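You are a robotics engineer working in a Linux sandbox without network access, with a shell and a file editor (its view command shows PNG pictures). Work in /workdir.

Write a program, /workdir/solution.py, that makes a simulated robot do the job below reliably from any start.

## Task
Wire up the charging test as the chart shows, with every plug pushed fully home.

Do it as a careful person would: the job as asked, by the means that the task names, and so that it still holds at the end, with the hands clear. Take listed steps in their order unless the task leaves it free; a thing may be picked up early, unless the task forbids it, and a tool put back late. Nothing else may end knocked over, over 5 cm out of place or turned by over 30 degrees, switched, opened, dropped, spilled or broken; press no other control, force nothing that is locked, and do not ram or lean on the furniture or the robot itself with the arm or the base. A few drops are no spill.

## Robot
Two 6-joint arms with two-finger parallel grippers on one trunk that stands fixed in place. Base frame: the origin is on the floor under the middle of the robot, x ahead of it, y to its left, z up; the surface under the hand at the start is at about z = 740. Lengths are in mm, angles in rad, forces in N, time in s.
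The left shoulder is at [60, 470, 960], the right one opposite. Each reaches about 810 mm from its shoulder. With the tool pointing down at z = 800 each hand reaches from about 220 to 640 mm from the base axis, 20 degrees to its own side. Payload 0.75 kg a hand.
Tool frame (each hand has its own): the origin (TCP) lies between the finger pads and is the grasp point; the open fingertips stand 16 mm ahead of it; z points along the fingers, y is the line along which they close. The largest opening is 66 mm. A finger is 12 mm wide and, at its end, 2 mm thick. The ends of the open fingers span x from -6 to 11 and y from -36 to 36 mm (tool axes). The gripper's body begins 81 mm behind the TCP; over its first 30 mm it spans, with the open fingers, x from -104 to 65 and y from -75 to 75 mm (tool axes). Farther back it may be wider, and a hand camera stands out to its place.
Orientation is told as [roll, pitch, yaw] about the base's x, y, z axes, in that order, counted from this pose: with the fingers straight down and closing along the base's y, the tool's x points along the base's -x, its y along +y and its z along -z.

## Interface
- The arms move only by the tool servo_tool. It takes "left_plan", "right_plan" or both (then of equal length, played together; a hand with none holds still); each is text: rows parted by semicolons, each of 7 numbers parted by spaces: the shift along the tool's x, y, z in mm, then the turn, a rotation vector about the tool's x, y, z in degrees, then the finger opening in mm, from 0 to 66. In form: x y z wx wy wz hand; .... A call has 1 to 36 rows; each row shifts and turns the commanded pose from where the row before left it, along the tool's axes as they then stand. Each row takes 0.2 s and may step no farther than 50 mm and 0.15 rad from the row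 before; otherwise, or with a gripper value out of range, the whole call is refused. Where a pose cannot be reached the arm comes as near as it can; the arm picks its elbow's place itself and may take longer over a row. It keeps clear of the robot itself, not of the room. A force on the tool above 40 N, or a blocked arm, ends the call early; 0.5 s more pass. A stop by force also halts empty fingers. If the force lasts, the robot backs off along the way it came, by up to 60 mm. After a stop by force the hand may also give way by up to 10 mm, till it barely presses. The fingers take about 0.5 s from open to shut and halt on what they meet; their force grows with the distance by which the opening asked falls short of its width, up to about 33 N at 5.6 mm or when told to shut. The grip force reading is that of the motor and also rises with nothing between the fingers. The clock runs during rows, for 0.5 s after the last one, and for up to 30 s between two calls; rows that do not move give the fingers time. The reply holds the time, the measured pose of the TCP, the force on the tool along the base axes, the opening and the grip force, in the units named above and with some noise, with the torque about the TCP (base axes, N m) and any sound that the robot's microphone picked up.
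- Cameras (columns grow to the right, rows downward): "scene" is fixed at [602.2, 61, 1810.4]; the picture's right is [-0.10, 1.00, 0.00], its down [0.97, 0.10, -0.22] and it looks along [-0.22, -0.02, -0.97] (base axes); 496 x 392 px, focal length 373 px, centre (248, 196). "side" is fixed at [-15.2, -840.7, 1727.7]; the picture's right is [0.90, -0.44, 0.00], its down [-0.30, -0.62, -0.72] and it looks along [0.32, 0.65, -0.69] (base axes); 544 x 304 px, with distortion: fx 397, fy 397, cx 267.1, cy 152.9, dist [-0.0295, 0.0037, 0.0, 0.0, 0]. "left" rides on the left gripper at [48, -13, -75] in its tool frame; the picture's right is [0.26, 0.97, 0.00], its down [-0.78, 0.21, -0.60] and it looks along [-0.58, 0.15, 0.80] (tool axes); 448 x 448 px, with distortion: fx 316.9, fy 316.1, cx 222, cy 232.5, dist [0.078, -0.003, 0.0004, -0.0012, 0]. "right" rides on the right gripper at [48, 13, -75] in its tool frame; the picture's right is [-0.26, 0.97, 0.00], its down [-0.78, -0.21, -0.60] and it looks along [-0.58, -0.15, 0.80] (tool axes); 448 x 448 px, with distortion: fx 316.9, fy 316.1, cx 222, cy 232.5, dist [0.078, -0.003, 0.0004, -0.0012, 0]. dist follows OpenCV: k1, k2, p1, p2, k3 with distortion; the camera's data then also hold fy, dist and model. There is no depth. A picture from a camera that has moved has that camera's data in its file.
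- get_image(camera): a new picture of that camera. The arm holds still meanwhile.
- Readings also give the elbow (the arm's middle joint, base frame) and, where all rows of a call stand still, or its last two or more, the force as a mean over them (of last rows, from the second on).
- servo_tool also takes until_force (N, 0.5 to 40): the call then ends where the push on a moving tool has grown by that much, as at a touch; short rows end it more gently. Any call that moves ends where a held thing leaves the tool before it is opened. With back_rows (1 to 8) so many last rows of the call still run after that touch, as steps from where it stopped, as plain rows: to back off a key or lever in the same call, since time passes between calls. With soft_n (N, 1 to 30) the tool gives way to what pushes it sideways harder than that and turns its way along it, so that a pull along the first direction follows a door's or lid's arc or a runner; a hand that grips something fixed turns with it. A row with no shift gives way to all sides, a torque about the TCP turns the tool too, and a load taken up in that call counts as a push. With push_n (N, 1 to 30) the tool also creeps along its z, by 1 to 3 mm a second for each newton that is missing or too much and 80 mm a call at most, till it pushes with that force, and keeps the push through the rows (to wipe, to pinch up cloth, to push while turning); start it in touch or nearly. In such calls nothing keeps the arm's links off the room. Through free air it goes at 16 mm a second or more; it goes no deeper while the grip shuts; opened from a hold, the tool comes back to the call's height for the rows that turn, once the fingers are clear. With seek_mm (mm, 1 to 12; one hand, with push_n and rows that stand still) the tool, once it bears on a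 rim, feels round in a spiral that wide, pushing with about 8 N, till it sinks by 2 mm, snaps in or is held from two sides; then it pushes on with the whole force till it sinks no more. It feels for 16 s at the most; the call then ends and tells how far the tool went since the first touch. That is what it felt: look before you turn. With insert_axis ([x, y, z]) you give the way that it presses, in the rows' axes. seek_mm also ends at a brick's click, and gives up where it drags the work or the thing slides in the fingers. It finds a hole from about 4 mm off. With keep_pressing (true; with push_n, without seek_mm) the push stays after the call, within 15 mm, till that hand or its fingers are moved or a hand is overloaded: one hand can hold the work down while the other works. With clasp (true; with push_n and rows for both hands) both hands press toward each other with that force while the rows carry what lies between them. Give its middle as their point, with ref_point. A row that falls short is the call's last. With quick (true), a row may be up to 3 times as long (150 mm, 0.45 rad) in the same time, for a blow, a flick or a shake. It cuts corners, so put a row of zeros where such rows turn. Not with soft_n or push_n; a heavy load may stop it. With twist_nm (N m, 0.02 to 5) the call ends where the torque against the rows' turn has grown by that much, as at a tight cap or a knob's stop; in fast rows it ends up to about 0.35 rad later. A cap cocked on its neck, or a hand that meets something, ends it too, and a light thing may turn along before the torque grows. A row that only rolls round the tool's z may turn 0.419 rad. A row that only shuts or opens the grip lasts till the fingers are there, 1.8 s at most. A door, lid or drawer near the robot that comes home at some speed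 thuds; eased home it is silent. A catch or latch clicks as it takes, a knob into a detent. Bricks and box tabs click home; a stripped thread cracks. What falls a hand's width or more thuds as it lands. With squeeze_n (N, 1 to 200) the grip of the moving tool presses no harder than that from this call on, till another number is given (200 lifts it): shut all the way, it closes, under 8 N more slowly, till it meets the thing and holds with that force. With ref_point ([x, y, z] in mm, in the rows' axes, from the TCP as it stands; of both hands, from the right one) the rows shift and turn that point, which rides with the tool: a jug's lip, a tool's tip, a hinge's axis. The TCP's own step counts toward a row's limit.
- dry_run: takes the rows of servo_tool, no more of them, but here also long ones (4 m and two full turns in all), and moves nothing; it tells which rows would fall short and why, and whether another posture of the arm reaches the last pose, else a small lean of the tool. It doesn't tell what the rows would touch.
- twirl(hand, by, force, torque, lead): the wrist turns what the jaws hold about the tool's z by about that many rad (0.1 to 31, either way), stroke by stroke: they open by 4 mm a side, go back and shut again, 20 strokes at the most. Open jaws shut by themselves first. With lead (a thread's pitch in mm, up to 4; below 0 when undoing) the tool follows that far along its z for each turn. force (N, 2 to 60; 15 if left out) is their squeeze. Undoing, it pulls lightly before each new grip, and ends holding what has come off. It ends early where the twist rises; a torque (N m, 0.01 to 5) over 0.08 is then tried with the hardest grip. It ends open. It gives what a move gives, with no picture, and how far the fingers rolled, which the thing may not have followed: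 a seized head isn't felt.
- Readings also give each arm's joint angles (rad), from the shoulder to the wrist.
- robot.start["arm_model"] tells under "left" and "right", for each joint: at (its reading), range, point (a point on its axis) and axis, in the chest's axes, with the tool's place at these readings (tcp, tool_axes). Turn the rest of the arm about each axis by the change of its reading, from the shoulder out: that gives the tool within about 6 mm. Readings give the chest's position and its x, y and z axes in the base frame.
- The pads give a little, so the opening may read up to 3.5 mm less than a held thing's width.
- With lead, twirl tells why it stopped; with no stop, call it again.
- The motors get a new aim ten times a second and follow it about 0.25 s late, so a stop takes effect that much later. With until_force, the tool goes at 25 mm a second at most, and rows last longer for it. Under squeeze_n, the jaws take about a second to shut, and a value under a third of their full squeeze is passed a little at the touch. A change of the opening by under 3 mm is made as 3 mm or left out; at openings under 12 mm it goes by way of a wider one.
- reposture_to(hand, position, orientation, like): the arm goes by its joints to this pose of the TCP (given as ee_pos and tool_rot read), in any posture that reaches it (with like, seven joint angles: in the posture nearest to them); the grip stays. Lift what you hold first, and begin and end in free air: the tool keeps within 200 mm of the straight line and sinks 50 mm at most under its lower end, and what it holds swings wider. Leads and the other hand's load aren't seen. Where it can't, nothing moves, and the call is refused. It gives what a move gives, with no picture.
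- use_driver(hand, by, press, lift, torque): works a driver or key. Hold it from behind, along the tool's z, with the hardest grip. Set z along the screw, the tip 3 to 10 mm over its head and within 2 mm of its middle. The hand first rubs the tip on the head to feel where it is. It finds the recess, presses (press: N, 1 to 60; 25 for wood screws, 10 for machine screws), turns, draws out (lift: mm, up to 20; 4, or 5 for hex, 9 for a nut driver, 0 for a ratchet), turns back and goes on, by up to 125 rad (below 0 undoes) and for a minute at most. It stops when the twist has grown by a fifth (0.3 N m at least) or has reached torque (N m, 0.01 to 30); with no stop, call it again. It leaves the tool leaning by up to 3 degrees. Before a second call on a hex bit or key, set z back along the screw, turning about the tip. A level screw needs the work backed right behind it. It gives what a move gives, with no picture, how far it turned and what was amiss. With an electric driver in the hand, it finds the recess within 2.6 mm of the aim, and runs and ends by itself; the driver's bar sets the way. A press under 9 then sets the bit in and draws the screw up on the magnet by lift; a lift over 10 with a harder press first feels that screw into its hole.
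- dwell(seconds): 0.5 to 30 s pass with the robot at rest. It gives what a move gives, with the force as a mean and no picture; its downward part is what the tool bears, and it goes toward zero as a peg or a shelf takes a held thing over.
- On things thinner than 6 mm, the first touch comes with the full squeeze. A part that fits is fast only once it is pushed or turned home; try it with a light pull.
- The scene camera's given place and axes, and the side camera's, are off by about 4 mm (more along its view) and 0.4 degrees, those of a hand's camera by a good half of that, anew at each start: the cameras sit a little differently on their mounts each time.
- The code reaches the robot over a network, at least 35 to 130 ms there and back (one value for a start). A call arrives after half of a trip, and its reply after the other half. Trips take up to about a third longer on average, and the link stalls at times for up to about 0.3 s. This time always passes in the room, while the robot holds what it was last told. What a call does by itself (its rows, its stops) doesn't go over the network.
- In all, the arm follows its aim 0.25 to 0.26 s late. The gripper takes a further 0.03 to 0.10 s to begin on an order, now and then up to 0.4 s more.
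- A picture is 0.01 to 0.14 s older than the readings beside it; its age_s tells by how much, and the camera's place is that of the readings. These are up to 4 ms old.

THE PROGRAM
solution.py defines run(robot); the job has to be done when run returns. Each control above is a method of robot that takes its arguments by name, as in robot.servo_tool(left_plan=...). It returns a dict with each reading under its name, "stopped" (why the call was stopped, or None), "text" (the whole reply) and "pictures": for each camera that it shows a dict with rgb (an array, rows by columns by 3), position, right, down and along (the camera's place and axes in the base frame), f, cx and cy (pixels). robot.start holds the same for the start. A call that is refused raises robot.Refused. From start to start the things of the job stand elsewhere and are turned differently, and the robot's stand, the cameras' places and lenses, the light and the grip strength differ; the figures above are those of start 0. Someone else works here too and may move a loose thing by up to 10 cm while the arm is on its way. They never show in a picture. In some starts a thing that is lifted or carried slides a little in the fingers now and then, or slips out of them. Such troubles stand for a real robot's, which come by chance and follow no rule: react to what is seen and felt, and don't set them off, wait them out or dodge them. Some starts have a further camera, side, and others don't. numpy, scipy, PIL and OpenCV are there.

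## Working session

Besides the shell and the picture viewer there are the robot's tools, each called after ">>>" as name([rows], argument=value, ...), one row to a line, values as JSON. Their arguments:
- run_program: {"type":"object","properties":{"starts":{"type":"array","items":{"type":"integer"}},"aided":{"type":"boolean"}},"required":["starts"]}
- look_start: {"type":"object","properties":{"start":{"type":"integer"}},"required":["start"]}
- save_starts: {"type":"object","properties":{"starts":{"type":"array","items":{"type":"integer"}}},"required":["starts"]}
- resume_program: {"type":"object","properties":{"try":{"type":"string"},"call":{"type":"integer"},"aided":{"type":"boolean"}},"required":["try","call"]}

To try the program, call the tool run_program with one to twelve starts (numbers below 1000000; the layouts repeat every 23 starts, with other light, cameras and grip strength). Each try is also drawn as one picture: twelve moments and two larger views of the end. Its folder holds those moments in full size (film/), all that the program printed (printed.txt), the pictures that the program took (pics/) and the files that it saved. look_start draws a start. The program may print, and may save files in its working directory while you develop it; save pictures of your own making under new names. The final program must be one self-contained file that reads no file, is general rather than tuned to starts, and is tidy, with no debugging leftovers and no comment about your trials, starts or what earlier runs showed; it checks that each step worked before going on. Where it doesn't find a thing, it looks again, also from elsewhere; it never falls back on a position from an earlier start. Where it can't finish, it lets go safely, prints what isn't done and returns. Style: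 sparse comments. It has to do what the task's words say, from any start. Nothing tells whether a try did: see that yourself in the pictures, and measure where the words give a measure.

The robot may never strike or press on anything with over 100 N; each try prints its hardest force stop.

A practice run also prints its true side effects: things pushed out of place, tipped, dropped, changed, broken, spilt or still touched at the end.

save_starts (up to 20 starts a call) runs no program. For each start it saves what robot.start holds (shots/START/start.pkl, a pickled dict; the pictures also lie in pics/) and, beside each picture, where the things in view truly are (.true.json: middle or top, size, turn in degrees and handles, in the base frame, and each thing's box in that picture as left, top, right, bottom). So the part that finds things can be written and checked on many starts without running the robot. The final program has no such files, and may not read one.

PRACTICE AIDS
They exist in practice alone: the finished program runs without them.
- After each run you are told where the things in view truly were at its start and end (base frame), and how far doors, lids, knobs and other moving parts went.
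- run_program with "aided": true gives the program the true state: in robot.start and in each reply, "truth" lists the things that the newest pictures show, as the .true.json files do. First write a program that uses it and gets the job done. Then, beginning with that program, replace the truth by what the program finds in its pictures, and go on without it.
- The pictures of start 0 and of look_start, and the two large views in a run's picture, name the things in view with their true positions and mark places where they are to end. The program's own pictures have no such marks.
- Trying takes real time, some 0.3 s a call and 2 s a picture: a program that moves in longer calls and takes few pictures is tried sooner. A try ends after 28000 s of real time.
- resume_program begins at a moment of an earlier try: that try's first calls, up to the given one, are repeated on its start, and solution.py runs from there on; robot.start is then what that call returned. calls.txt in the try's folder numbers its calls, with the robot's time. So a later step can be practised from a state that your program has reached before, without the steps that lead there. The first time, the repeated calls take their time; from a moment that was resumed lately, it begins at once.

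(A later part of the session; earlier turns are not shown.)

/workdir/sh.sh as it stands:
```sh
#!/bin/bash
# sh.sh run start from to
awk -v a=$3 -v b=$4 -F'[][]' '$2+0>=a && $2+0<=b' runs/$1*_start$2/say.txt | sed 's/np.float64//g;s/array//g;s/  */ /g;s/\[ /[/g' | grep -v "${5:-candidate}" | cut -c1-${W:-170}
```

```bash
cd /workdir; for s in 10 3 13; do echo == $s; W=130 ./sh.sh 028 $s 38 400 "candidate\|absorb\|press 1[05]\|lined\|touch\|tap\|hand [01]\|pick\|above\| at " | sed 's/\[[-0-9. ]*\] \[\(.*\)\]$/\1/' | head -90; done
```

```text
== 10
[48] width 16.0 17.0
[53] ERR 8
[63] press 19 -28.8 -7.6 6.6
[73] press 19 -25.8 -5.6 4.9
[74] rock 0.06 -17.4 4.6 -2.4] [2.82 -0.2 0.03
[75] rock 0.12 -19.3 3.4 -1.6] [6.05 -0.29 0.25
[76] rock -0.06 -15.7 -4.5 -1.1] [-3.47 -0.22 0.18
[77] REPLY None ['heard: snap']
[77] press 23 -23.7 -3.5 0.7
[77] IN 1 16.0
[80] REPLY None ['heard: pop']
[81] ERR -8
[83] rolled 0.58 [-0.04 -0.09 0.32 -1.82 -1.39 -0.47]
[83] wide 0.70 [-2. -0.01 0.37 -1.59 -2.4 -0.18]
[85] rolled 0.79 [-0.25 -0.38 -0.89 0.81 1.57 -0.72]
[92] press 19 -27.9 -9.2 4.9
[100] press 19 -25.1 -5.4 5.6
[101] rock 0.06 -16.3 5. -3. ] [3.13 -0.13 -0.35
[102] rock 0.12 -12.9 7.5 -4.6] [6.73 -0.25 0.34
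[103] REPLY None ['heard: snap']
[103] press 23 -23.5 -3.9 -0.6
[103] IN 1 15.8
[106] REPLY None ['heard: pop']
[107] ERR 5
[116] press 19 -25.9 -5.5 5.2
[127] press 19 -26.8 -6.1 4.7
[128] rock 0.06 -16.1 5.3 -3.2] [2.7 -0.3 0.26
[129] rock 0.12 -17.2 3.8 -2.4] [5.85 -0.26 0.37
[130] REPLY None ['heard: snap']
[130] rock -0.06 -14.8 -2.3 -1.5] [-3.35 -0.18 0.35
[130] IN 1 16.0
[133] REPLY None ['heard: pop']
[134] ERR -5
[136] rolled 0.92 [-0.12 -0.04 -0.23 -2.07 -0.74 -0.33]
[138] rolled 0.80 [-0.05 -0.03 -0.04 0.16 0.05 -0.45]
[144] press 19 -25.7 -6.9 3.3
[152] press 19 -27.7 -9.2 3.4
[153] rock 0.06 -14.7 6.4 -4.2] [3.32 -0.19 0.1 
[154] REPLY None ['heard: snap']
[154] rock 0.12 -5. 12.1 -9. ] [6.76 -0.34 0.57
[154] IN 1 15.8
[157] REPLY None ['heard: pop']
[158] ERR 11
[169] press 19 -26.6 -6.4 3.9
[177] press 19 -26.8 -6.4 4.5
[178] rock 0.06 -17.4 4.1 -2.7] [2.82 -0.24 0.14
[179] rock 0.12 -17.8 2. -2.7] [6.34 -0.43 0.48
[180] rock -0.06 -22.1 -5. 3.3] [-3.59 -0.18 0.35
[181] rock -0.12 -20.1 -4.3 0.6] [-6.81 -0.22 0.38
[182] REPLY None ['heard: snap']
[182] press 23 -18.8 0.1 -1.2
[182] IN 1 16.0
[185] REPLY None ['heard: pop']
[186] ERR -11
[190] rolled 0.91 [0.01 0.05 0.1 1.11 0.64 -0.79]
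[198] press 19 -25.5 -6.5 4. 
[206] press 19 -26.3 -8. 4.4
[207] rock 0.06 -16.1 5.5 -3.8] [3.17 -0.14 -0.13
[208] rock 0.12 -16.6 5.7 -3.5] [6.78 0.03 -0.3 
[209] rock -0.06 -25.1 -8.7 3.1] [-2.91 -0.03 -0.12
[210] press 23 -31.6 -9. 5.4
[211] press 27 -33.3 -8.8 3.2
[212] REPLY stopped in row 3 (right hand): the arm was blocked; the commanded pose is now the measured one ['stopped in row 3 (rig
[212] press 31 0.5 1.8 0.7
[212] IN 0 16.2
[214] ERR 3
[216] rolled 0.75 [-0.37 0.29 -1.45 1.44 -0.21 -0.38]
[216] wide 0.89 [-2.13 0.21 -1.33 4.04 -0. -0.56]
[218] rolled 0.82 [-0.01 0.1 -0.05 -0.59 0.4 0.14]
[225] press 19 -22.2 -5.2 2. 
[226] REPLY None ['heard: snap']
[226] press 23 -20.9 -2.7 -1.9
[226] IN 1 16.0
[229] REPLY None ['heard: pop']
[230] ERR -3
[232] rolled 0.77 [-0.06 -0.12 -0.23 -2.7 0.71 0.53]
[234] rolled 0.77 [0.05 0.14 0.11 -1.58 0.9 0.27]
[243] press 19 -28. -7.5 5. 
[246] rolled 0.77 [0.02 0.02 0.04 -1.03 0.33 -0.34]
[254] press 19 -28.4 -9.4 5.6
[255] rock 0.06 -7.5 9.1 -7.9] [3.58 -0.3 -0.04
[256] REPLY None ['heard: snap']
[256] press 23 -28.7 -6.8 3. 
[256] IN 1 16.0
[259] REPLY None ['heard: pop']
[260] ERR 0
[262] rolled 0.81 [0.01 -0.02 0.11 -2.14 -0.06 -0.1 ]
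[264] rolled 0.81 [-0. 0.09 -0.08 -1.83 0.36 0.17]
[272] press 19 -19.6 -2.1 -0.1
[273] press 23 -22.4 -3.2 0.8
== 3
[45] width 15.8 17.0
[50] ERR 8
[61] press 19 -28. 9. 3.9
[71] press 19 -21.8 3.2 1.3
[72] rock 0.06 -24.5 8. 1. ] [3.03 -0.19 -0.03
[73] rock 0.12 -24.9 8.7 0.6] [6.48 -0.09 0.1 
[74] rock -0.06 -10.2 -12.8 -5. ] [-2.82 -0.32 -0.42
[75] press 23 -25. 3.4 -1.2
[76] REPLY stopped in row 3 (left hand): the arm was blocked; the commanded pose is now the measured one ['stopped in row 3 (left 
[76] press 27 0.4 0.6 0.4
[77] TROUBLE the plug does not go in
[77] ERR -8
[86] press 19 -25.1 7.3 3.1
[94] press 19 -25.7 8.6 4.2
[95] rock 0.06 -24.4 7.3 2.5] [3.66 -0.1 0.05
[96] REPLY None ['heard: snap']
[96] rock 0.12 -15.3 4.2 -2.1] [6.74 -0.3 0.21
[96] IN 1 15.8
[99] REPLY None ['heard: pop']
[100] ERR 5
[110] press 19 -26.7 9. 3.8
[120] press 19 -23.6 3.7 4.7
[121] rock 0.06 -26.2 10.6 3.4] [2.93 0.05 0.34
[122] rock 0.12 -27.2 11. 3.2] [6.46 0.09 0.4 
[123] rock -0.06 -12.8 -10.2 -4.7] [-2.79 -0.06 -0.53
[124] REPLY stopped in row 3 (left hand): the arm was blocked; the commanded pose is now the measured one ['stopped in row 3 (left
[124] press 23 -0.3 -0.9 -0.9
[125] TROUBLE the plug does not go in
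[125] ERR -5
[127] rolled 0.68 [0.38 0.2 1.21 0.21 -3.21 1.14]
[129] rolled 0.89 [-1.05 0.21 -0.49 0.08 -5.86 -0.54]
[136] press 19 -26. 8.4 2.1
[144] press 19 -27. 10. 5.3
[145] rock 0.06 -26.8 9.7 2.9] [3.33 -0.21 -0.23
[146] rock 0.12 -26.6 11.5 4.3] [6.9 -0.1 -0.12
[147] rock -0.06 -11.5 -9.8 -4.3] [-2.43 -0.17 -0.73
[148] rock -0.12 -13.2 -6.7 -2. ] [-5.56 -0.37 -0.77
[150] TROUBLE the plug does not go in
[150] ERR 11
[152] rolled 0.80 [-0.31 -0.18 -0.01 -0. -0.73 -0.55]
[161] press 19 -22.4 3.5 3.1
[171] press 19 -31.6 15.8 4.1
[172] rock 0.06 -27.7 12.8 2. ] [3.19 0.16 0. 
[173] rock 0.12 -29. 14. 2.9] [7.04 -0.08 -0.2 
[174] rock -0.06 -11.3 -11.2 -2.1] [-2.18 -0.33 -0.23
[175] rock -0.12 -13.1 -10.9 -0.8] [-5.86 -0.26 -0.22
[177] TROUBLE the plug does not go in
[177] ERR -11
[188] press 19 -31.3 12.4 6.4
[199] press 19 -24.9 3.8 4.6
[200] rock 0.06 -28.7 11.2 4.4] [3.46 0.24 0.12
[201] rock 0.12 -24.2 10. 0.6] [7.05 -0.1 -0.07
[202] REPLY None ['heard: snap']
[202] press 23 -23.5 -0.9 0.1
[202] IN 1 15.8
[205] REPLY None ['heard: pop']
[206] ERR 3
[216] press 19 -28.2 10.4 2.7
[224] press 19 -28. 11.3 3.8
[225] rock 0.06 -28.2 12. 4.1] [3.03 -0.02 0.48
[226] rock 0.12 -27.3 12.9 3. ] [6.29 0.06 0.29
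[227] REPLY None ['heard: snap']
[227] rock -0.06 -7.8 -13.6 -5.7] [-2.99 -1.05 -0.51
[227] IN 1 16.1
[230] REPLY None ['heard: pop']
[231] ERR -3
[233] rolled 0.87 [-0.69 -0.14 -0.28 -4.56 0.13 -1.29]
[242] REPLY None ['heard: snap']
[242] press 19 -21.7 5.9 -0.9
[242] IN 1 15.8
[244] REPLY None ['heard: pop']
[245] ERR 0
[247] rolled 0.80 [-0.32 -0.11 0.03 3.05 1.25 -0.22]
[256] press 19 -26. 7.5 2.2
[266] press 19 -26.3 8.3 0.7
[267] rock 0.06 -25.3 10.8 1.1] [3.1 0.27 0.22
[268] rock 0.12 -24.6 10.2 0.2] [6.3 0.17 0.16
[269] rock -0.06 -13.1 -10.7 -4.3] [-2.43 -0.28 -0.1 
[270] rock -0.12 -13.1 -9.7 -2.7] [-5.62 -0.53 -0.25
[272] TROUBLE the plug does not go in
== 13
[46] calibrated right 3 0.02 0.09 0.11 0.36 1.21 0.21
[46] stations 1735 [('right', ([-220, 40, 240])), ('left', ([-220, 360, 240])), ('right', ([-100, -160, 240])), ('right', ([-280, 
[63] lead (([-73., -125.]), -13, 0.95) (([-97., -227.]), -13, 0.99) cost 6 margin 66
[63] lead (([-126., 261.]), 1, 0.87) (([-122., 157.]), 1, 0.8) cost 43 margin 32
[63] lead (([-41., 396.]), -3, 0.99) (([-49., 293.]), -3, 0.98) cost 6 margin 66
[63] lead (([-72., 32.]), -10, 0.95) (([-90., -71.]), -11, 0.96) cost 10 margin 64
[63] lead (([-132., -319.]), 28, 0.83) (([-80., -410.]), 29, 0.82) cost 19 margin 56
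[72] width 11.8 13.0
[77] ERR 8
[86] press 19 -29.2 -5.3 7.7
[87] rock 0.06 -23.4 1.1 1.3] [3.15 -0.09 0.04
[88] rock 0.12 -19.8 1.7 -2.6] [5.97 -0.09 0.36
[89] REPLY None ['heard: snap']
[89] rock -0.06 -16.1 -2.2 -1.4] [-3.25 -0.39 -0.1 
[89] IN 1 11.9
[91] REPLY None ['heard: pop']
[92] ERR -8
[101] press 19 -26.4 -4.6 3.5
[102] rock 0.06 -19. 4.6 -1.9] [3.22 0.07 -0.28
[103] REPLY None ['heard: snap']
[103] rock 0.12 -11.6 5.4 -4.1] [6.61 -0.12 0.16
[103] IN 1 11.8
[105] REPLY None ['heard: pop']
[106] ERR 5
[116] press 19 -20.6 -3. -0.6
[117] press 23 -28.5 -4.5 2.7
[118] press 27 -31.2 -2.8 2.3
[119] rock 0.06 -23.7 4.9 -4.1] [2.98 -0.44 -0.05
[120] REPLY None ['heard: snap']
[120] press 31 -33.4 -1.1 2.4
[120] IN 1 12.0
[122] REPLY None ['heard: pop']
[123] ERR -5
[125] rolled 1.00 [-0.5 -0.78 -1.88 -0.61 5.54 -0.25]
[135] press 19 -27.4 -5.5 6. 
[136] REPLY None ['heard: snap']
[136] rock 0.06 -8.9 7.7 -10.5] [3.08 -0.52 0.08
[136] IN 1 11.8
[138] REPLY None ['heard: pop']
[139] ERR 11
[143] TROUBLE the plug sits askew in the fingers
```

```bash
cd /workdir && W=100 ./sh.sh 028 3 50 400 "candidate\|absorb\|press 1[05]\|pick\|above\| at \|heard" | sed 's/\[[-0-9. ]*\]$//' | awk '/ERR/{printf "\n"} {printf "%s | ", $0}' | sed 's/\[[0-9]*\] //g' | sed -n '2p;4p;5p;10p' | fold -w 220; python3 q22.py 028_start3 028_start10 | cut -c1-100 | head -40
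```

```text
ERR 8 | hand 1.00 [-0.44 0.15 -0.03 0.03 -4.03 -0.31] w 15.8 | hand 1.00 [-0.12 0.05 -0.05 0.09 -0.52 -0.02] w 15.8 | lined  | touch 2 [-0.63 -4.33 0.57]  | tap aim  | press 19 [-0.3 -5.48 0.23]  | hand 1.00 [-0.08 -0.01
 0.02 -0. -0.36 0.04] w 15.8 | lined  | touch 1.7 [0.16 1.5 -0.68]  | tap aim  | press 19 [1.25 0.25 0.61]  | rock 0.06 [1.55 0.42 0.71] [-24.5 8. 1. ]  | rock 0.12 [1.48 0.42 0.62] [-24.9 8.7 0.6]  | rock -0.06 [3.1 0.4
1 0.81] [-10.2 -12.8 -5. ]  | press 23 [4.58 0.54 1.02]  | REPLY stopped in row 3 (left hand): the arm was blocked; the commanded pose is now the measured | press 27 [4.6 0.48 0.84]  | TROUBLE the plug does not go in | 
ERR 5 | hand 1.00 [-0.09 -0.08 0.05 -0.05 0.39 -0.01] w 15.8 | hand 1.00 [-0.1 -0.05 -0.02 -0.07 -0.37 -0.1 ] w 15.8 | lined  | touch 2 [-0.63 -1.54 0.32]  | tap aim  | press 19 [1.79 0.05 0.8 ]  | hand 1.00 [-0.06 -0.04
 0.03 -0.06 0.12 -0.05] w 15.8 | lined  | touch 1.7 [-0.55 0.37 -0.97]  | tap aim  | press 19 [1.87 0.56 -0.1 ]  | rock 0.06 [2.22 0.5 -0.44] [-26.2 10.6 3.4]  | rock 0.12 [2.54 0.67 -1.61] [-27.2 11. 3.2]  | rock -0.06 
[3.63 0.57 -4.07] [-12.8 -10.2 -4.7]  | REPLY stopped in row 3 (left hand): the arm was blocked; the commanded pose is now the measure | press 23 [3.31 0.5 -4.5 ]  | TROUBLE the plug does not go in | 
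ERR -5 | hand 0.74 [0.37 0.18 1.1 -0.09 -3.89 1.04] w 15.8 | rolled 0.68  | hand 0.73 [0.04 -0.03 0.1 0.03 -0.61 0.16] w 15.8 | rolled 0.89  | lined  | touch 2 [0.23 -2.45 -1.81]  | tap aim  | press 19 [0.45 -2.43 -1.49]
  | hand 0.93 [-0.19 0.06 -0.03 0.07 -1.09 -0.14] w 15.8 | lined  | touch 1.7 [0.71 -0.86 0.79]  | tap aim  | press 19 [0.4 -1.33 1.39]  | rock 0.06 [0.59 -1.21 1.98] [-26.8 9.7 2.9]  | rock 0.12 [0.39 -1.4 2.06] [-26.6 
11.5 4.3]  | rock -0.06 [0.54 -1.72 0.46] [-11.5 -9.8 -4.3]  | rock -0.12 [0.39 -1.89 0.28] [-13.2 -6.7 -2. ]  | TROUBLE the plug does not go in | 
ERR 0 | hand 0.80 [-0.22 -0.1 -0.03 0.66 1.18 -0.49] w 15.8 | rolled 0.80  | hand 0.90 [-0.1 -0.1 -0.04 0.16 -0.44 -0.03] w 15.8 | lined  | touch 2 [0.71 -0.97 -0.3 ]  | tap aim  | press 19 [2.42 -1.39 0.26]  | hand 0.97
 [0.08 -0.01 0.22 0.12 -0.14 -0.1 ] w 15.8 | lined  | touch 1.7 [-0.77 -0.18 -1. ]  | tap aim  | press 19 [0.48 0.08 -0.95]  | rock 0.06 [0.59 0.19 -0.89] [-25.3 10.8 1.1]  | rock 0.12 [0.7 -0.12 -0.64] [-24.6 10.2 0.2] 
 | rock -0.06 [0.57 -0.05 0.3 ] [-13.1 -10.7 -4.3]  | rock -0.12 [0.52 -0.11 0.71] [-13.1 -9.7 -2.7]  | TROUBLE the plug does not go in | Traceback (most recent call last):
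  File "/workdir/q22.py", line 5, in <module>
    T=taps(sys.argv[1:]);Ls={};rows=[]
  File "/workdir/taps.py", line 14, in taps
    if m: cur=dict(run=f.split('/')[1],i=int(m[1]),sock=sock,arm=arm,kind=kind,tilt=tilt,n=n,lined=A(m[2]),touch=[],press=[],hit=0,aim=np.zeros(3));out.append(cur);n+=1
                                                        ^^^^
UnboundLocalError: cannot access local variable 'sock' where it is not associated with a value
```

```bash
cd /workdir && cat mk.sh && ./mk.sh a_ b_ c_ d_ e_ f_ && wc -l src/*.py solution.py && ls
```

```text
#!/bin/bash
cd /workdir; cat $(for f in "$@"; do echo src/$f*.py; done) src/dbg.py > solution.py; python3 -c "import solution"
   225 src/a_base.py
   212 src/b_view.py
   444 src/c_arm.py
   368 src/d_find.py
    41 src/dbg.py
   341 src/e_hand.py
   441 src/f_job.py
    16 src/x_res.py
    49 src/y1.py
    46 src/y2.py
    78 src/y3.py
    37 src/y4.py
  2072 solution.py
  4370 total
cal1.py
cal2.py
cal3.py
cal4.py
dim.pkl
e1.py
e2.py
e3.py
ed.py
exp
fits.pkl
lay.py
lib0.py
mk.sh
mont.py
moves.pkl
off.py
pics
pv.py
q1.py
q10.py
q11.py
q12.py
q13.py
q14.py
q15.py
q2.py
q20.py
q21.py
q22.py
q23.py
q3.py
q4.py
q5.py
q6.py
q7.py
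q8.py
q9.py
rep.py
runs
sh.sh
shots
solution.py
src
src_015
src_016
src_017
src_018
src_027
src_old
st.py
st.sh
start0
sv.py
t1.py
t2.py
t3.py
t4.py
taps.py
tools.py
v
vis0.py
zoom.py
```

```bash
cd /workdir && cat src/a_base.py src/b_view.py src/c_arm.py
```

```text
"""Wires up the charging test with two soft arms, guided by the hand cameras.

Lengths are in mm. Poses are (position, rotation matrix) in the bench frame: the origin lies on the
bench top under the front faces of the devices, x points into the sockets, y to the left, z up.
"""
import collections
import functools
import itertools
import math

import cv2
import numpy as np
from scipy.spatial.transform import Rotation

HANDS = ("left", "right")
EX, EY, EZ = np.eye(3)
TOOL_DOWN = np.diag([-1.0, 1.0, -1.0])


class Trouble(Exception):
    """A step did not work and may be tried again."""


# ---------------------------------------------------------------- geometry

def rod(v):
    return cv2.Rodrigues(np.array(v, float))[0]


def unrod(R):
    return Rotation.from_matrix(R).as_rotvec()


def norm(v):
    return np.linalg.norm(v, axis=-1)


def unit(v):
    return v / np.maximum(norm(v), 1e-9)[..., None]


def wrap(a):
    return (a + math.pi) % (2 * math.pi) - math.pi


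def turn(yaw):
    return rod(EZ * yaw)


def heading(R):
    return math.atan2(R[1, 0], R[0, 0])


def nearest_rotation(M):
    u, _, v = np.linalg.svd(np.array(M, float))
    return u @ v


def chain(a, b):
    return a[0] + a[1] @ b[0], a[1] @ b[1]


def inverse(a):
    return -a[1].T @ a[0], a[1].T


def shifted(a, d):
    return a[0] + d, a[1]


def at_height(a, z):
    return np.r_[a[0][:2], z], a[1]


def backed(a, distance):
    return a[0] - a[1][:, 2] * distance, a[1]


def placed(points, a):
    return points @ a[1].T + a[0]


def nudged(a, d):
    return a[0] + d[:3], rod(d[3:]) @ a[1]


def gap(a, b):
    """The shift and turn that take pose b to pose a."""
    return np.r_[a[0] - b[0], unrod(a[1] @ b[1].T)]


def lean(tilt, yaw=0.0):
    """Tool orientation with the fingers leaning forward by tilt degrees."""
    return turn(yaw) @ rod(-EY * math.radians(tilt)) @ TOOL_DOWN


def spread(mm, deg):
    return np.r_[np.broadcast_to(mm, 3), np.radians(np.broadcast_to(deg, 3))]


def pairs(*v):
    return np.array(v, float).reshape(-1, 2)


def oval(a, b, ra, rb, n=12, first=0, last=360):
    t = np.radians(np.linspace(first, last, n, endpoint=abs(last - first) < 360))
    return np.c_[a + ra * np.cos(t), b + rb * np.sin(t)]


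def oblong(a, b, ra, rb):
    return pairs(a - ra, b - rb, a + ra, b - rb, a + ra, b + rb, a - ra, b + rb)


# ---------------------------------------------------------------- the equipment

SOCKET_Z = 36.0
PHONES = {"red": 255.0, "green": 163.0, "yellow": -318.0}
# name: plug that fits, y, number of the phone (0 for the screwed-down boxes)
SOCKETS = {
    "HUB 1": ("wide", 80.0, 0), "HUB 2": ("wide", 40.0, 0), "HUB 3": ("wide", 0.05, 0),
    "HUB IN": ("round", -39.9, 0), "SUPPLY OUT": ("round", -119.85, 0),
    "METER IN": ("narrow", -197.8, 0), "METER OUT": ("wide", -237.85, 0),
    "RED phone": ("narrow", 255.0, 1), "GREEN phone": ("narrow", 163.0, 2), "YELLOW phone": ("narrow", -318.0, 3),
}
# the first socket of a link takes the end that is on the left while the lead lies untwisted
CHART = [("HUB 1", "GREEN phone"), ("HUB 2", "RED phone"), ("HUB 3", "METER IN"),
         ("METER OUT", "YELLOW phone"), ("HUB IN", "SUPPLY OUT")]
LINKS = {socket: link for link in CHART for socket in link}
# kind: half sizes of the body, radii of its long and end edges, length of the metal nose
PLUGS = {"wide": (np.array([15.0, 8.5, 4.5]), (2.3, 0.6), 9.0),
         "narrow": (np.array([13.5, 6.5, 4.0]), (2.0, 0.5), 7.0),
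         "round": (np.array([15.0, 5.5, 5.5]), (3.6, 1.2), 10.0)}
# depth, y, half width, height
BOXES = [(84, 20, 82, 50), (120, -120, 37, 60), (84, -218, 42, 50)] + [(155, y, 38, 41) for y in PHONES.values()]
SOLIDS = np.array([[[1.0, y - w, -1], [d, y + w, h - 0.8]] for d, y, w, h in BOXES])
# silhouette of a finger in the tool frame; y counts from its gripping face
FINGER = np.array([[14.77, 15.97, -16.5], [8.24, 2.06, 15.67], [8.24, -0.03, 15.67],
                   [-1.44, -0.15, 15.42], [-13.55, 3.25, -17.96]])
PINCH = np.array([3.4, 0.0, 15.55])

DARK = -np.ones(3) / 3
HUE = {"red": np.array([1, -0.5, -0.5]), "green": np.array([-0.6, 1, -0.4]),
       "yellow": np.array([0.6, 0.4, -1]), "blue": np.array([-0.8, -0.2, 1])}
# advance and outlines of the printed characters, 141 units high
GLYPHS = {
    "1": (114, [pairs(13, 0, 108, 0, 108, 21, 76, 21, 76, 141, 49, 141, 14, 118, 14, 96, 48, 117, 48, 21, 13, 21)]),
    "2": (114, [pairs(7, 0, 106, 0, 106, 23, 40, 23, 49, 35, 90, 71, 103, 96, 100, 123, 82, 140, 56, 143, 27, 136,
                      8, 103, 37, 101, 43, 116, 57, 121, 71, 116, 75, 102, 69, 87, 23, 43, 7, 20)]),
    "3": (114, [pairs(5, 38, 20, 8, 56, -2, 93, 8, 107, 39, 98, 61, 73, 72, 95, 84, 103, 106, 90, 133, 56, 143,
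                      22, 133, 7, 104, 35, 102, 41, 116, 55, 121, 70, 116, 74, 102, 68, 88, 41, 83, 41, 60,
                      71, 55, 78, 41, 72, 25, 56, 20, 41, 26, 33, 41)]),
    "I": (57, [pairs(14, 0, 43, 0, 43, 141, 14, 141)]),
    "N": (148, [pairs(14, 0, 40, 0, 39, 107, 100, 0, 134, 0, 134, 141, 108, 141, 109, 33, 47, 141, 14, 141)]),
    "O": (159, [oval(80, 70.5, 72.5, 74, 14), oval(80, 70.5, 42, 50.5)[::-1]]),
    "U": (148, [np.r_[oval(74, 54, 62, 57, 7, 180, 360), pairs(135, 141, 106, 141),
                      oval(74, 54, 32, 33, 5, 360, 180), pairs(42, 141, 12, 141)]]),
    "T": (125, [pairs(48, 0, 77, 0, 77, 118, 123, 118, 123, 141, 2, 141, 2, 118, 48, 118)]),
}


def word(text, middle, base, height, width):
    at, out = -sum(GLYPHS[c][0] for c in text) / 2, []
    for c in text:
        out += [(g + [at, 0]) * [width / 141, height / 141] + [middle, base] for g in GLYPHS[c][1]]
        at += GLYPHS[c][0]
    return out


class Landmarks:
    """Points along the printed and coloured edges of the devices, with the colour step across each."""

    def __init__(self):
        self.rows = []
        light = np.array([0.7, 0.3, 0])
        mouths = {"wide": (6.75, 2.94), "narrow": (4.59, 1.6)}
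        for kind, y, part in SOCKETS.values():
            z = SOCKET_Z - (0.2 if part else 0)
            mouth = oval(-y, z, 3.37, 3.37) if kind == "round" else oblong(-y, z, *mouths[kind])
            self.front([mouth], DARK, part, x=0.25 if part else 0, weight=2)
        for name in ("1", "2", "3", "IN"):
            y = SOCKETS["HUB " + name][1]
            self.front(word(name, -y - 0.21, 12.4, 11.62, 11.8), DARK)
            self.top(word(name, -y - 0.3, 6.64, 15.41, 15.61), 50, DARK)
        self.front(word("OUT", 119.7, 12.7, 11.04, 10.92), DARK)
        self.top(word("OUT", 119.83, 8.91, 11.08, 10.83), 60.05, DARK)
        self.top([oblong(119.83, 58.65, 25.28, 15.63)], 60.05, -DARK)
        self.top([oblong(217.81, 41.74, 28.39, 11.34)], 50.05, -DARK)
        self.front(word("IN", 197.78, 12.3, 11.79, 11.79) + word("OUT", 237.73, 12.67, 11.07, 10.9), light)
        self.top(word("IN", 197.77, 6.13, 16.27, 15.78) + word("OUT", 237.85, 8.58, 11.66, 10.87), 50.05, light)
        self.front([pairs(179, 0, 204, 0), pairs(232, 0, 257, 0)], HUE["blue"], weight=0.5)
        for part, (colour, y) in enumerate(PHONES.items(), 1):
            self.front([pairs(-y - 36, 0, -y + 36, 0)], DARK, x=2.92, weight=0.5)
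            self.front([pairs(-y - 26, 29.62, -y + 26, 29.62)], HUE[colour], part, x=0.25, weight=0.5)
            self.top([oblong(-y, 73.71, 30.72, 64.85)], 42.88, -HUE[colour], part, weight=0.5)
            self.top([oblong(-y, 44.32, 22.23, 13.5)], 43.1, -DARK, part)
        rows = np.array(self.rows)
        self.point, self.tangent, self.facing, self.step = np.split(rows[:, :12], 4, axis=1)
        self.part, self.weight = rows[:, 12].astype(int), rows[:, 13]

    def front(self, shapes, step, part=0, x=0.0, weight=1.0):
        for g in shapes:
            self.add(np.c_[np.full(len(g), x), -g[:, 0], g[:, 1]], [*-EX, *step, part, weight])

    def top(self, shapes, z, step, part=0, weight=1.0):
        for g in shapes:
            self.add(np.c_[g[:, 1], -g[:, 0], np.full(len(g), z)], [*EZ, *step, part, weight])

    def add(self, corners, tail):
        for a, b in zip(corners, corners[1:] if len(corners) == 2 else np.roll(corners, -1, 0)):
            length = norm(b - a)
            count = int(min(max(2, round(length / 1.6) - 1), length ** 0.62 + 1))
            for u in np.linspace(1 / length, 1 - 1 / length, count) if length > 2.6 else [0.5]:
                self.rows.append([*(a + u * (b - a)), *((b - a) / length), *tail])

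    def placed(self, phones):
        """Points and tangents with each phone shifted and turned in its cradle."""
        point, tangent = self.point.copy(), self.tangent.copy()
        for part, (y, (dx, dy, yaw)) in enumerate(zip(PHONES.values(), phones), 1):
            i, R = self.part == part, turn(yaw)
            point[i] = (point[i] - EY * y) @ R.T + [dx, y + dy, 0]
            tangent[i] = tangent[i] @ R.T
        return point, tangent


MARKS = Landmarks()


# ---------------------------------------------------------------- pictures

class View:
    """One picture with the pose of its camera (axes: right, down, along)."""

    def __init__(self, picture):
        self.rgb = np.ascontiguousarray(picture["rgb"])
        self.soft = cv2.GaussianBlur(self.rgb.astype(np.float32), (0, 0), 0.7)
        self.focal = np.array([picture["f"], picture.get("fy", picture["f"])])
        self.centre = np.array([picture["cx"], picture["cy"]]) - 0.5
        self.dist = np.array(picture.get("dist", np.zeros(5)), float)
        axes = np.array([picture["right"], picture["down"], picture["along"]]).T
        self.pose = self.given = np.array(picture["position"], float), nearest_rotation(axes)
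        self.size = np.array(self.rgb.shape[1::-1])
        self.free = np.ones(self.rgb.shape[:2], np.uint8)

    def pixels(self, local):
        depth = np.maximum(local[..., 2], 1e-3)
        x, y = local[..., 0] / depth, local[..., 1] / depth
        k1, k2, p1, p2 = self.dist[:4]
        r = np.minimum(x * x + y * y, 2.5)
        k = 1 + k1 * r + k2 * r * r
        bent = [x * k + 2 * p1 * x * y + p2 * (r + 2 * x * x), y * k + p1 * (r + 2 * y * y) + 2 * p2 * x * y]
        return np.clip(np.stack(bent, -1) * self.focal + self.centre, -1e4, 1e4)

    def project(self, points):
        return self.pixels((points - self.pose[0]) @ self.pose[1])

    def slopes(self, points):
        """Pixels per mm that each point moves: points by picture axes by space axes."""
        here = self.project(points)
        return np.stack([(self.project(points + 0.05 * a) - here) / 0.05 for a in np.eye(3)], -1)

    def shows(self, uv):
        ok = (uv > 3).all(-1) & (uv < self.size - 4).all(-1)
        i = np.where(ok[..., None], uv, 0).round().astype(int)
        return ok & (self.free[i[..., 1], i[..., 0]] > 0)

    def sample(self, uv, image):
        uv = uv.astype(np.float32)
        return cv2.remap(image, uv[..., 0], uv[..., 1], cv2.INTER_LINEAR, borderMode=cv2.BORDER_REPLICATE)

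    def edges(self, points, tangents):
        uv = self.project(points)
        return uv, unit(self.project(points + 0.2 * tangents) - uv)[:, ::-1] * [1, -1]

    def cover(self, points, margin):
        """Marks the part of the picture behind a convex solid as unusable."""
        hull = cv2.convexHull(self.project(points).round().astype(np.int32))
        cv2.fillConvexPoly(self.free, hull, 0)
        cv2.polylines(self.free, [hull], True, 0, 2 * margin + 1)

    def seek(self, uv, normals, steps, reach, image=None):
        """Offset along each normal to the best matching edge, and a weight from that edge's contrast."""
        along = np.arange(-reach - 1, reach + 1.01, 0.5)
        grid = uv[:, None] + normals[:, None] * along[None, :, None]
        side = (normals[:, ::-1] * [1, -1])[:, None]
        values = sum(self.sample(grid + side * a, self.soft if image is None else image) for a in (-0.8, 0, 0.8)) / 3
        rise = np.einsum("nkc,nc->nk", values[:, 2:] - values[:, :-2], steps)
        rise /= 25 + values.max((1, 2))[:, None]
        along, mid = along[2:-2], rise[:, 1:-1]
        peak = (mid >= rise[:, 2:]) & (mid > rise[:, :-2])
        score = np.where(peak, np.minimum(mid, 0.12 + 0.2 * mid) * np.exp(-0.5 * (along / (0.7 * reach + 0.5)) ** 2), -1)
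        i, row = score.argmax(1), np.arange(len(uv))
        a, b, c = rise[row, i], rise[row, i + 1], rise[row, i + 2]
        offset = along[i] + 0.25 * np.clip((a - c) / np.minimum(a - 2 * b + c, -1e-6), -1, 1)
        return offset, np.where(score.max(1) > 0, np.clip((b - 0.02) / 0.06, 0, 1), 0)

    def gradients(self, image=None):
        image = cv2.GaussianBlur(self.soft if image is None else image, (0, 0), 1.0)
        level = 8 * (cv2.dilate(image.max(2), np.ones((7, 7))) + 25)[..., None]
        gx, gy = cv2.Sobel(image, -1, 1, 0) / level, cv2.Sobel(image, -1, 0, 1) / level
        gain = self.free / (0.03 + np.sqrt((gx * gx + gy * gy).max(2)))
        return cv2.GaussianBlur(np.concatenate([gx, gy], 2) * gain[..., None], (0, 0), 0.8)

    def slide(self, uv, normals, steps, reach, rolls=(0,), zooms=(1,), image=None):
        """The edge points after the shift, roll and zoom that match the picture best."""
        pad, middle, stride = reach + 60, uv.mean(0), 2 if reach > 12 else 1
        field = np.pad(self.gradients(image), ((pad, pad), (pad, pad), (0, 0)))
        some = np.linspace(0, len(uv) - 1, min(len(uv), 300)).astype(int)
        weights = np.c_[normals[:, :1] * steps, normals[:, 1:] * steps][some].astype(np.float32)
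        best = (-np.inf, uv)
        for roll, zoom in itertools.product(rolls, zooms):
            moved = (uv - middle) @ turn(roll)[:2, :2].T * zoom + middle
            cells = np.clip(moved[some].round().astype(int), -50, self.size + 50) + pad
            total = sum(field[y - reach:y + reach + 1:stride, x - reach:x + reach + 1:stride] @ w
                        for (x, y), w in zip(cells, weights))
            at = np.unravel_index(total.argmax(), total.shape)
            if total[at] > best[0]:
                best = total[at], moved + np.array(at[::-1]) * stride - reach
        return best[1]


def hidden(points, eye, solids=SOLIDS):
    ray = eye - points
    ray = np.where(np.abs(ray) < 1e-6, 1e-6, ray)[:, None]
    a, b = (solids[None, :, 0] - points[:, None]) / ray, (solids[None, :, 1] - points[:, None]) / ray
    enter, leave = np.minimum(a, b).max(2), np.maximum(a, b).min(2)
    return ((enter < leave) & (enter > 0) & (enter < 1)).any(1)


def within(points, solids, margin):
    points = points[:, None]
    return ((points > solids[:, 0] - margin) & (points < solids[:, 1] + margin)).all(2).any(1)


def robust(weights, errors, reach):
    return weights / (1 + (errors / (0.25 * reach)) ** 2) ** 1.5


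def fit_pose(view, outline, pose, doubt, reaches, image=None, noise=0.7):
    """Moves a rigid thing till its outline lies on the picture's edges.

    outline(pose) gives points, tangents and colour steps; doubt is the covariance of the given pose.
    Returns the pose, its covariance and the share of the outline that was found.
< truncated lines 343-567 >
... 2)

    def move(self, *poses, step=35.0, rest=0, push=0.0, ramp=0, learn=True):
        """Follows the poses. Over ramp more rows the tool builds up a push in N along x, or first drops it."""
        start, path = self.q, self.line(poses, step)
        load = self.links.levers(path[-1]) @ self.cell.belief.bench()[1][:, 0] * push / self.STIFFNESS / 1000
        middle, play = self.friction(start)
        last, lead, way, aims = start, np.clip((self.aim - self.load - middle) / play, -1, 1), np.zeros(6), []
        loads = list(np.linspace(self.load, load, ramp + 1)[1:])
        rows = [(q, self.load) for q in path] + [(path[-1], a) for a in loads] if push else \
            [(start, a) for a in loads] + [(q, load) for q in path]
        for q, extra in rows:
            moving = np.abs(q - last) > 0.0003
            way, last = np.where(moving, np.sign(q - last), way), np.where(moving, q, last)
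            middle, play = self.friction(q)
            aims.append(middle + play * np.where(way, way, lead) + extra)
        free, self.load = learn and not (push or self.load.any()), rows[-1][1]
        reply = self.send(aims, rest)
        if free and not reply["stopped"] and norm(self.force) < 14 and np.abs(self.aim - self.q).max() < 0.12:
            self.learn(way, self.q - start)
        return reply

    def learn(self, way, travel):
        """Follows the lasting part of what the joints fall short by."""
        middle, play = self.friction(self.q)
        error = self.aim - middle - way * play
        telling = (way * travel > 0.001) | (way * error > 0)
        self.doubt += 0.002 ** 2 * min(np.abs(travel).max() + 0.05, 1)
        self.doubt += telling * np.maximum(error ** 2 - 9 * (self.doubt + self.SCATTER ** 2), 0)
        gain = telling * self.doubt / (self.doubt + self.SCATTER ** 2)
        self.bias, self.doubt = np.clip(self.bias + gain * error, -0.08, 0.08), self.doubt * (1 - gain)

    def send(self, aims, rest=0):
        """Plays joint aims as rows of tool steps."""
        here, rows = self.links.forward(self.aim), []
        for aim in aims:
            goal = self.links.forward(aim)
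            d = gap(goal, here)
            count = max(1, math.ceil(max(norm(d[:3]) / 48, norm(d[3:]) / 0.14)))
            for i in range(count):
                R = nudged(here, d * i / count)[1]
                rows.append([*(R.T @ d[:3] / count), *np.degrees(R.T @ d[3:] / count), self.opening])
            here, self.aim = goal, aim
        rows += [[0] * 6 + [self.opening]] * rest
        for i in range(0, len(rows), 36):
            plan = "; ".join(" ".join(f"{v:.3f}" for v in row) for row in rows[i:i + 36])
            reply = self.cell.call("servo_tool", **{self.name + "_plan": plan})
            if reply["stopped"]:
                self.restart()
                break
        return reply

    def swing(self, q, splits=2):
        """Goes to a posture joint by joint through free air, in shorter hops if need be."""
        position, R = self.links.forward(q)
        try:
            reply = self.cell.call("reposture_to", hand=self.name, position=position.tolist(), like=np.insert(q, 2, 0).tolist(),
                                   orientation=Rotation.from_matrix(R @ TOOL_DOWN).as_euler("xyz").tolist())
            self.restart(None if reply["stopped"] else q)
        except self.cell.robot.Refused:
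            log("REFUSED", splits, self.q, q)  #D
            if not splits:
                raise Trouble("the arm finds no way to change its posture")
            halfway = (self.q + q) / 2
            halfway[4] = math.copysign(max(abs(halfway[4]), 0.3), halfway[4])
            self.swing(halfway, splits - 1)
            self.swing(q, splits - 1)

    def travel(self, pose, q=None):
        """Goes over everything on the bench to a pose, arriving in posture q."""
        way = [raised(self.pose()), raised(pose)]
        q = max(self.postures(way[1]), key=self.links.room) if q is None else q
        if self.ease(way) > 0.08 and norm(self.line(way)[-1] - q) < 0.2:
            return self.move(*way, pose, step=45, rest=1)
        if self.pose()[0][2] < CRUISE - 10:
            self.move(way[0])
        self.swing(q)
        return self.move(pose, rest=1)

    def park(self):
        pose = chain(inverse(self.cell.belief.bench()), (np.array([290, 400 * self.side, BENCH_Z + 220]), lean(0)))
        if norm(pose[0] - self.pose()[0]) > 40:
            self.opening = OPEN
            self.travel(pose, self.postures(pose)[0])

    def grip(self, opening):
        self.opening = opening
        return self.send([], 2)

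    def settle(self, pose, point=PINCH, within=0.5, tries=5, axes=(1, 1, 1)):
        """Corrects the pose till the given point of the tool is close to its place."""
        for left in range(tries, -1, -1):
            here = self.pose()
            miss = norm((pose[0] + pose[1] @ point - here[0] - here[1] @ point) * axes)
            if (miss < within and norm(gap(pose, here)[3:]) < 0.025) or not left:
                return miss
            self.move(pose)


class Belief:
    """Kalman filter for the bench, the phones, and each arm's joint offsets, camera mount and flex."""
    ROW, PHONE = slice(0, 4), slice(4, 13)
    OFFSET = {"left": slice(13, 19), "right": slice(31, 37)}
    MOUNT = {"left": slice(19, 25), "right": slice(37, 43)}
    FLEX = {"left": slice(25, 31), "right": slice(43, 49)}
    FLEXING = spread(0.45, 0.2)

    def __init__(self, row):
        arm = np.r_[np.radians([1.2, 0.8, 0.8, 3, 2, 3]), spread(0.3, 0.25), self.FLEXING]
        self.x = np.r_[row, np.zeros(45)]
        self.doubt = np.diag(np.r_[10, 10, 3, 0.02, np.tile([3, 1, 0.01], 3), arm, arm] ** 2)

    def bench(self, x=None):
        x = self.x if x is None else x
        return x[:3], turn(x[3])

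    def phones(self):
        return self.x[self.PHONE].reshape(3, 3)

    def solids(self):
        solids = SOLIDS.copy()
        solids[3:, :, 0] += self.phones()[:, :1]
        return solids

    def socket(self, name):
        _, y, part = SOCKETS[name]
        dx, dy, yaw = self.phones()[part - 1] if part else np.zeros(3)
        return np.array([dx, y + dy, SOCKET_Z - (0.2 if part else 0)]), turn(yaw)

    def tool(self, arm, q, x=None):
        x = self.x if x is None else x
        pose = nudged(arm.links.forward(q + x[self.OFFSET[arm.name]]), x[self.FLEX[arm.name]])
        return chain(inverse(self.bench(x)), pose)

    def postures(self, arm, pose):
        true = arm.links.postures(nudged(chain(self.bench(), pose), -self.x[self.FLEX[arm.name]]))
        return [q - self.x[self.OFFSET[arm.name]] for q in true]

    def mount(self, arm, x=None):
        return nudged(arm.mount, (self.x if x is None else x)[self.MOUNT[arm.name]])

    def camera(self, arm, x=None):
        return chain(self.tool(arm, arm.q, x), self.mount(arm, x))

    def travelled(self, arm, angle):
        """What a picture told about the arm's flex fades as the arm moves on."""
        i, keep = self.FLEX[arm.name], math.exp(-angle / 0.15)
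        self.x[i] *= keep
        self.doubt[i] *= keep
        self.doubt[:, i] *= keep
        self.doubt[i, i] += np.diag(self.FLEXING ** 2) * (1 - keep ** 2)

    def loosen(self, part, sigma):
        i = 1 + 3 * part + np.arange(3)
        self.doubt[i, i] += np.square(sigma)

    def motion(self, view, arm):
        """How the camera's pose follows the state."""
        view.pose = self.camera(arm)
        J = np.zeros((6, len(self.x)))
        for i in np.r_[self.ROW, self.OFFSET[arm.name], self.MOUNT[arm.name], self.FLEX[arm.name]]:
            J[:, i] = gap(self.camera(arm, self.x + np.eye(len(self.x))[i] * 1e-4), view.pose) / 1e-4
        return J

    def slopes(self, view, motion, points, parts):
        """How the pixels of landmarks follow the state: points by picture axes by state."""
        pull = view.slopes(points)
        J = np.concatenate([-pull, np.cross(pull, (points - view.pose[0])[:, None])], 2) @ motion
        for part, y in enumerate(PHONES.values(), 1):
            i, j = parts == part, 1 + 3 * part
            swing = np.cross(EZ, points[i] - EY * y - [*self.phones()[part - 1, :2], 0])
            J[i, :, j:j + 2] = pull[i, :, :2]
            J[i, :, j + 2] = np.einsum("nkj,nj->nk", pull[i], swing)
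        return J

    def visible(self, view):
        points, tangents = MARKS.placed(self.phones())
        uv, normals = view.edges(points, tangents)
        ray = view.pose[0] - points
        ok = view.shows(uv) & ((unit(ray) * MARKS.facing).sum(1) > 0.12) & (-ray @ view.pose[1][:, 2] > 20)
        size = view.focal[0] / norm(ray)
        ok &= (size > 0.75) | (MARKS.part > 0) | (MARKS.weight < 1) | (MARKS.step.sum(1) > 0)
        i = np.flatnonzero(ok)
        i = i[~hidden(points[i], view.pose[0], self.solids())]
        return i, points[i], uv[i], normals[i]

    def follow_phones(self, view):
        """Looks for each phone along its cradle; tells whether one has slid."""
        field, i, slid = view.gradients(), self.visible(view)[0], False
        points, tangents = MARKS.placed(self.phones())
        for part in (1, 2, 3):
            own = i[MARKS.part[i] == part]
            shifts, scores = np.arange(-45, 3, 0.5) - self.phones()[part - 1, 0], []
            if len(own) < 40:
                continue
            for shift in np.r_[0, shifts]:
                uv, normals = view.edges(points[own] + EX * shift, tangents[own])
                seen = [view.sample(uv[None], field[..., k:k + 3])[0] * normals[:, k // 3, None] for k in (0, 3)]
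                scores.append((sum(seen) * MARKS.step[own]).sum(1) @ (np.abs(tangents[own, 1]) * view.shows(uv)))
            shift = shifts[np.argmax(scores[1:])]
            if abs(shift) > 1.5 and max(scores) > 1.3 * max(scores[0], 2):
                self.x[1 + 3 * part] += shift
                self.loosen(part, [1.5, 0.5, 0.005])
                log("PHONE", part, len(own), shift, scores[0], max(scores))  #D
                slid = True
        return slid

    def absorb(self, view, arm):
        """Fits the landmarks to a picture; returns the share of them that was found."""
        first, prior = self.x.copy(), np.linalg.inv(self.doubt)
        motion = self.motion(view, arm)

        def update(J, error, weight):
            H = J.T @ (J * weight[:, None]) + prior
            return H, np.linalg.solve(H, J.T @ (weight * error) - prior @ (self.x - first))

        i, points, uv, normals = self.visible(view)
        if len(i) < 20:
            return 0.0
        J = self.slopes(view, motion, points, MARKS.part[i])
        blur = np.sqrt(np.median(np.einsum("nkj,nkj->nk", J @ self.doubt, J).max(1)))
        if blur > 3:
            wide = blur > 8
            goal = view.slide(uv, normals, MARKS.step[i], int(min(3 * blur + 8, 70)),
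                              np.radians([-7.5, -5, -2.5, 0, 2.5, 5, 7.5] if wide else [0]),
                              (0.92, 0.96, 1, 1.04, 1.08) if wide else (1,))
            self.x = self.x + update(J.reshape(2 * len(i), -1), (goal - uv).ravel(), np.full(2 * len(i), 1 / len(i)))[1]
        share = 0.0
        for reach in (7, 5, 4, 3, 2, 2, 1.5) if blur > 3 else (4, 3, 2, 1.5):
            motion = self.motion(view, arm)
            i, points, uv, normals = self.visible(view)
            if len(i) < 20:
                share = 0.0
                break
            offset, weight = view.seek(uv, normals, MARKS.step[i], reach)
            J = np.einsum("nk,nkj->nj", normals, self.slopes(view, motion, points, MARKS.part[i]))
            error, trust = offset, MARKS.weight[i] * weight * min(3, 250 / len(i))
            for _ in range(3):
                H, d = update(J, offset, robust(trust, error, reach))
                error = offset - J @ d
            self.x = self.x + d
            share = float(((np.abs(error) < 0.8) & (weight > 0.2)).mean())
        if share < 0.7: log("absorb", arm.name, "n", len(i), "blur %.1f share %.2f" % (blur, share))  #D
        if share > 0.45:
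            self.doubt = np.linalg.inv(H)
        else:
            self.x = first
        view.pose = self.camera(arm)
        view.marks = i  #D
        return share


class Cell:
    """The robot with what is known about its surroundings."""

    def __init__(self, robot):
        self.robot, self.belief = robot, Belief([0, 0, BENCH_Z, 0])
        self.arms = {name: Arm(self, name, robot.start) for name in HANDS}
        self.active, self.seated, self.snaps, self.pops = None, set(), 0, 0

    def call(self, tool, **arguments):
        reply = getattr(self.robot, tool)(**arguments)
        if "left_ee_pos" in reply:
            for arm in self.arms.values():
                self.belief.travelled(arm, arm.read(reply))
        heard = " ".join(line for line in reply["text"].splitlines() if line.startswith("heard"))
        self.snaps += "snap" in heard
        self.pops += "pop" in heard
        record(self, tool, arguments, reply)  #D
        return reply

    def picture(self, camera):
        return View(self.call("get_image", camera=camera)["pictures"][camera])

    def frame(self, arm, view):
        """Gives a hand's picture its pose and hides the fingers."""
        view.pose = self.belief.mount(arm)
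        for solid in finger_solids(arm.width):
            view.cover(solid, 4)
        view.pose = self.belief.camera(arm)
        return view

    def absorb(self, view, arm):
        """Refines the calibration with a hand's picture, if it shows the devices."""
        share = self.belief.absorb(view, arm)
        if share > 0.45 and self.belief.follow_phones(view):
            share = self.belief.absorb(view, arm)
        return share

    def look(self, arm):
        view = self.frame(arm, self.picture(arm.name))
        self.absorb(view, arm)
        return view

    def take_turn(self, arm):
        self.active = arm
        for other in self.arms.values():
            if other is not arm:
                other.park()

    def plug_in(self, socket):
        kind = SOCKETS[socket][0]
        return Plug(kind, chain(self.belief.socket(socket), (-EX * PLUGS[kind][0][0], np.eye(3))), socket=socket)

    def solids(self, without=None):
        """Boxes around the devices and the plugs that sit in them."""
        return np.array([*self.belief.solids(), *(self.plug_in(s).solid() for s in self.seated if s != without)])

    def clear(self, arm, pose, opening, without=None):
        """Whether the open hand keeps off the bench, the devices and the robot's deck."""
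        fingers = placed(FINGER_HULL + np.sign(FINGER_HULL) * EY * opening / 2, pose)
        base, body = chain(self.belief.bench(), pose), placed(BODY, pose)
        wrist = backed(base, arm.links.links[4, 2])[0] - arm.links.shoulder
        return body[:, 2].min() > 5 and placed(BODY, base)[:, 0].min() > DECK_X and norm(wrist[:2]) > 150 and \
            not within(np.r_[body, fingers], self.solids(without), 2.0).any()
```

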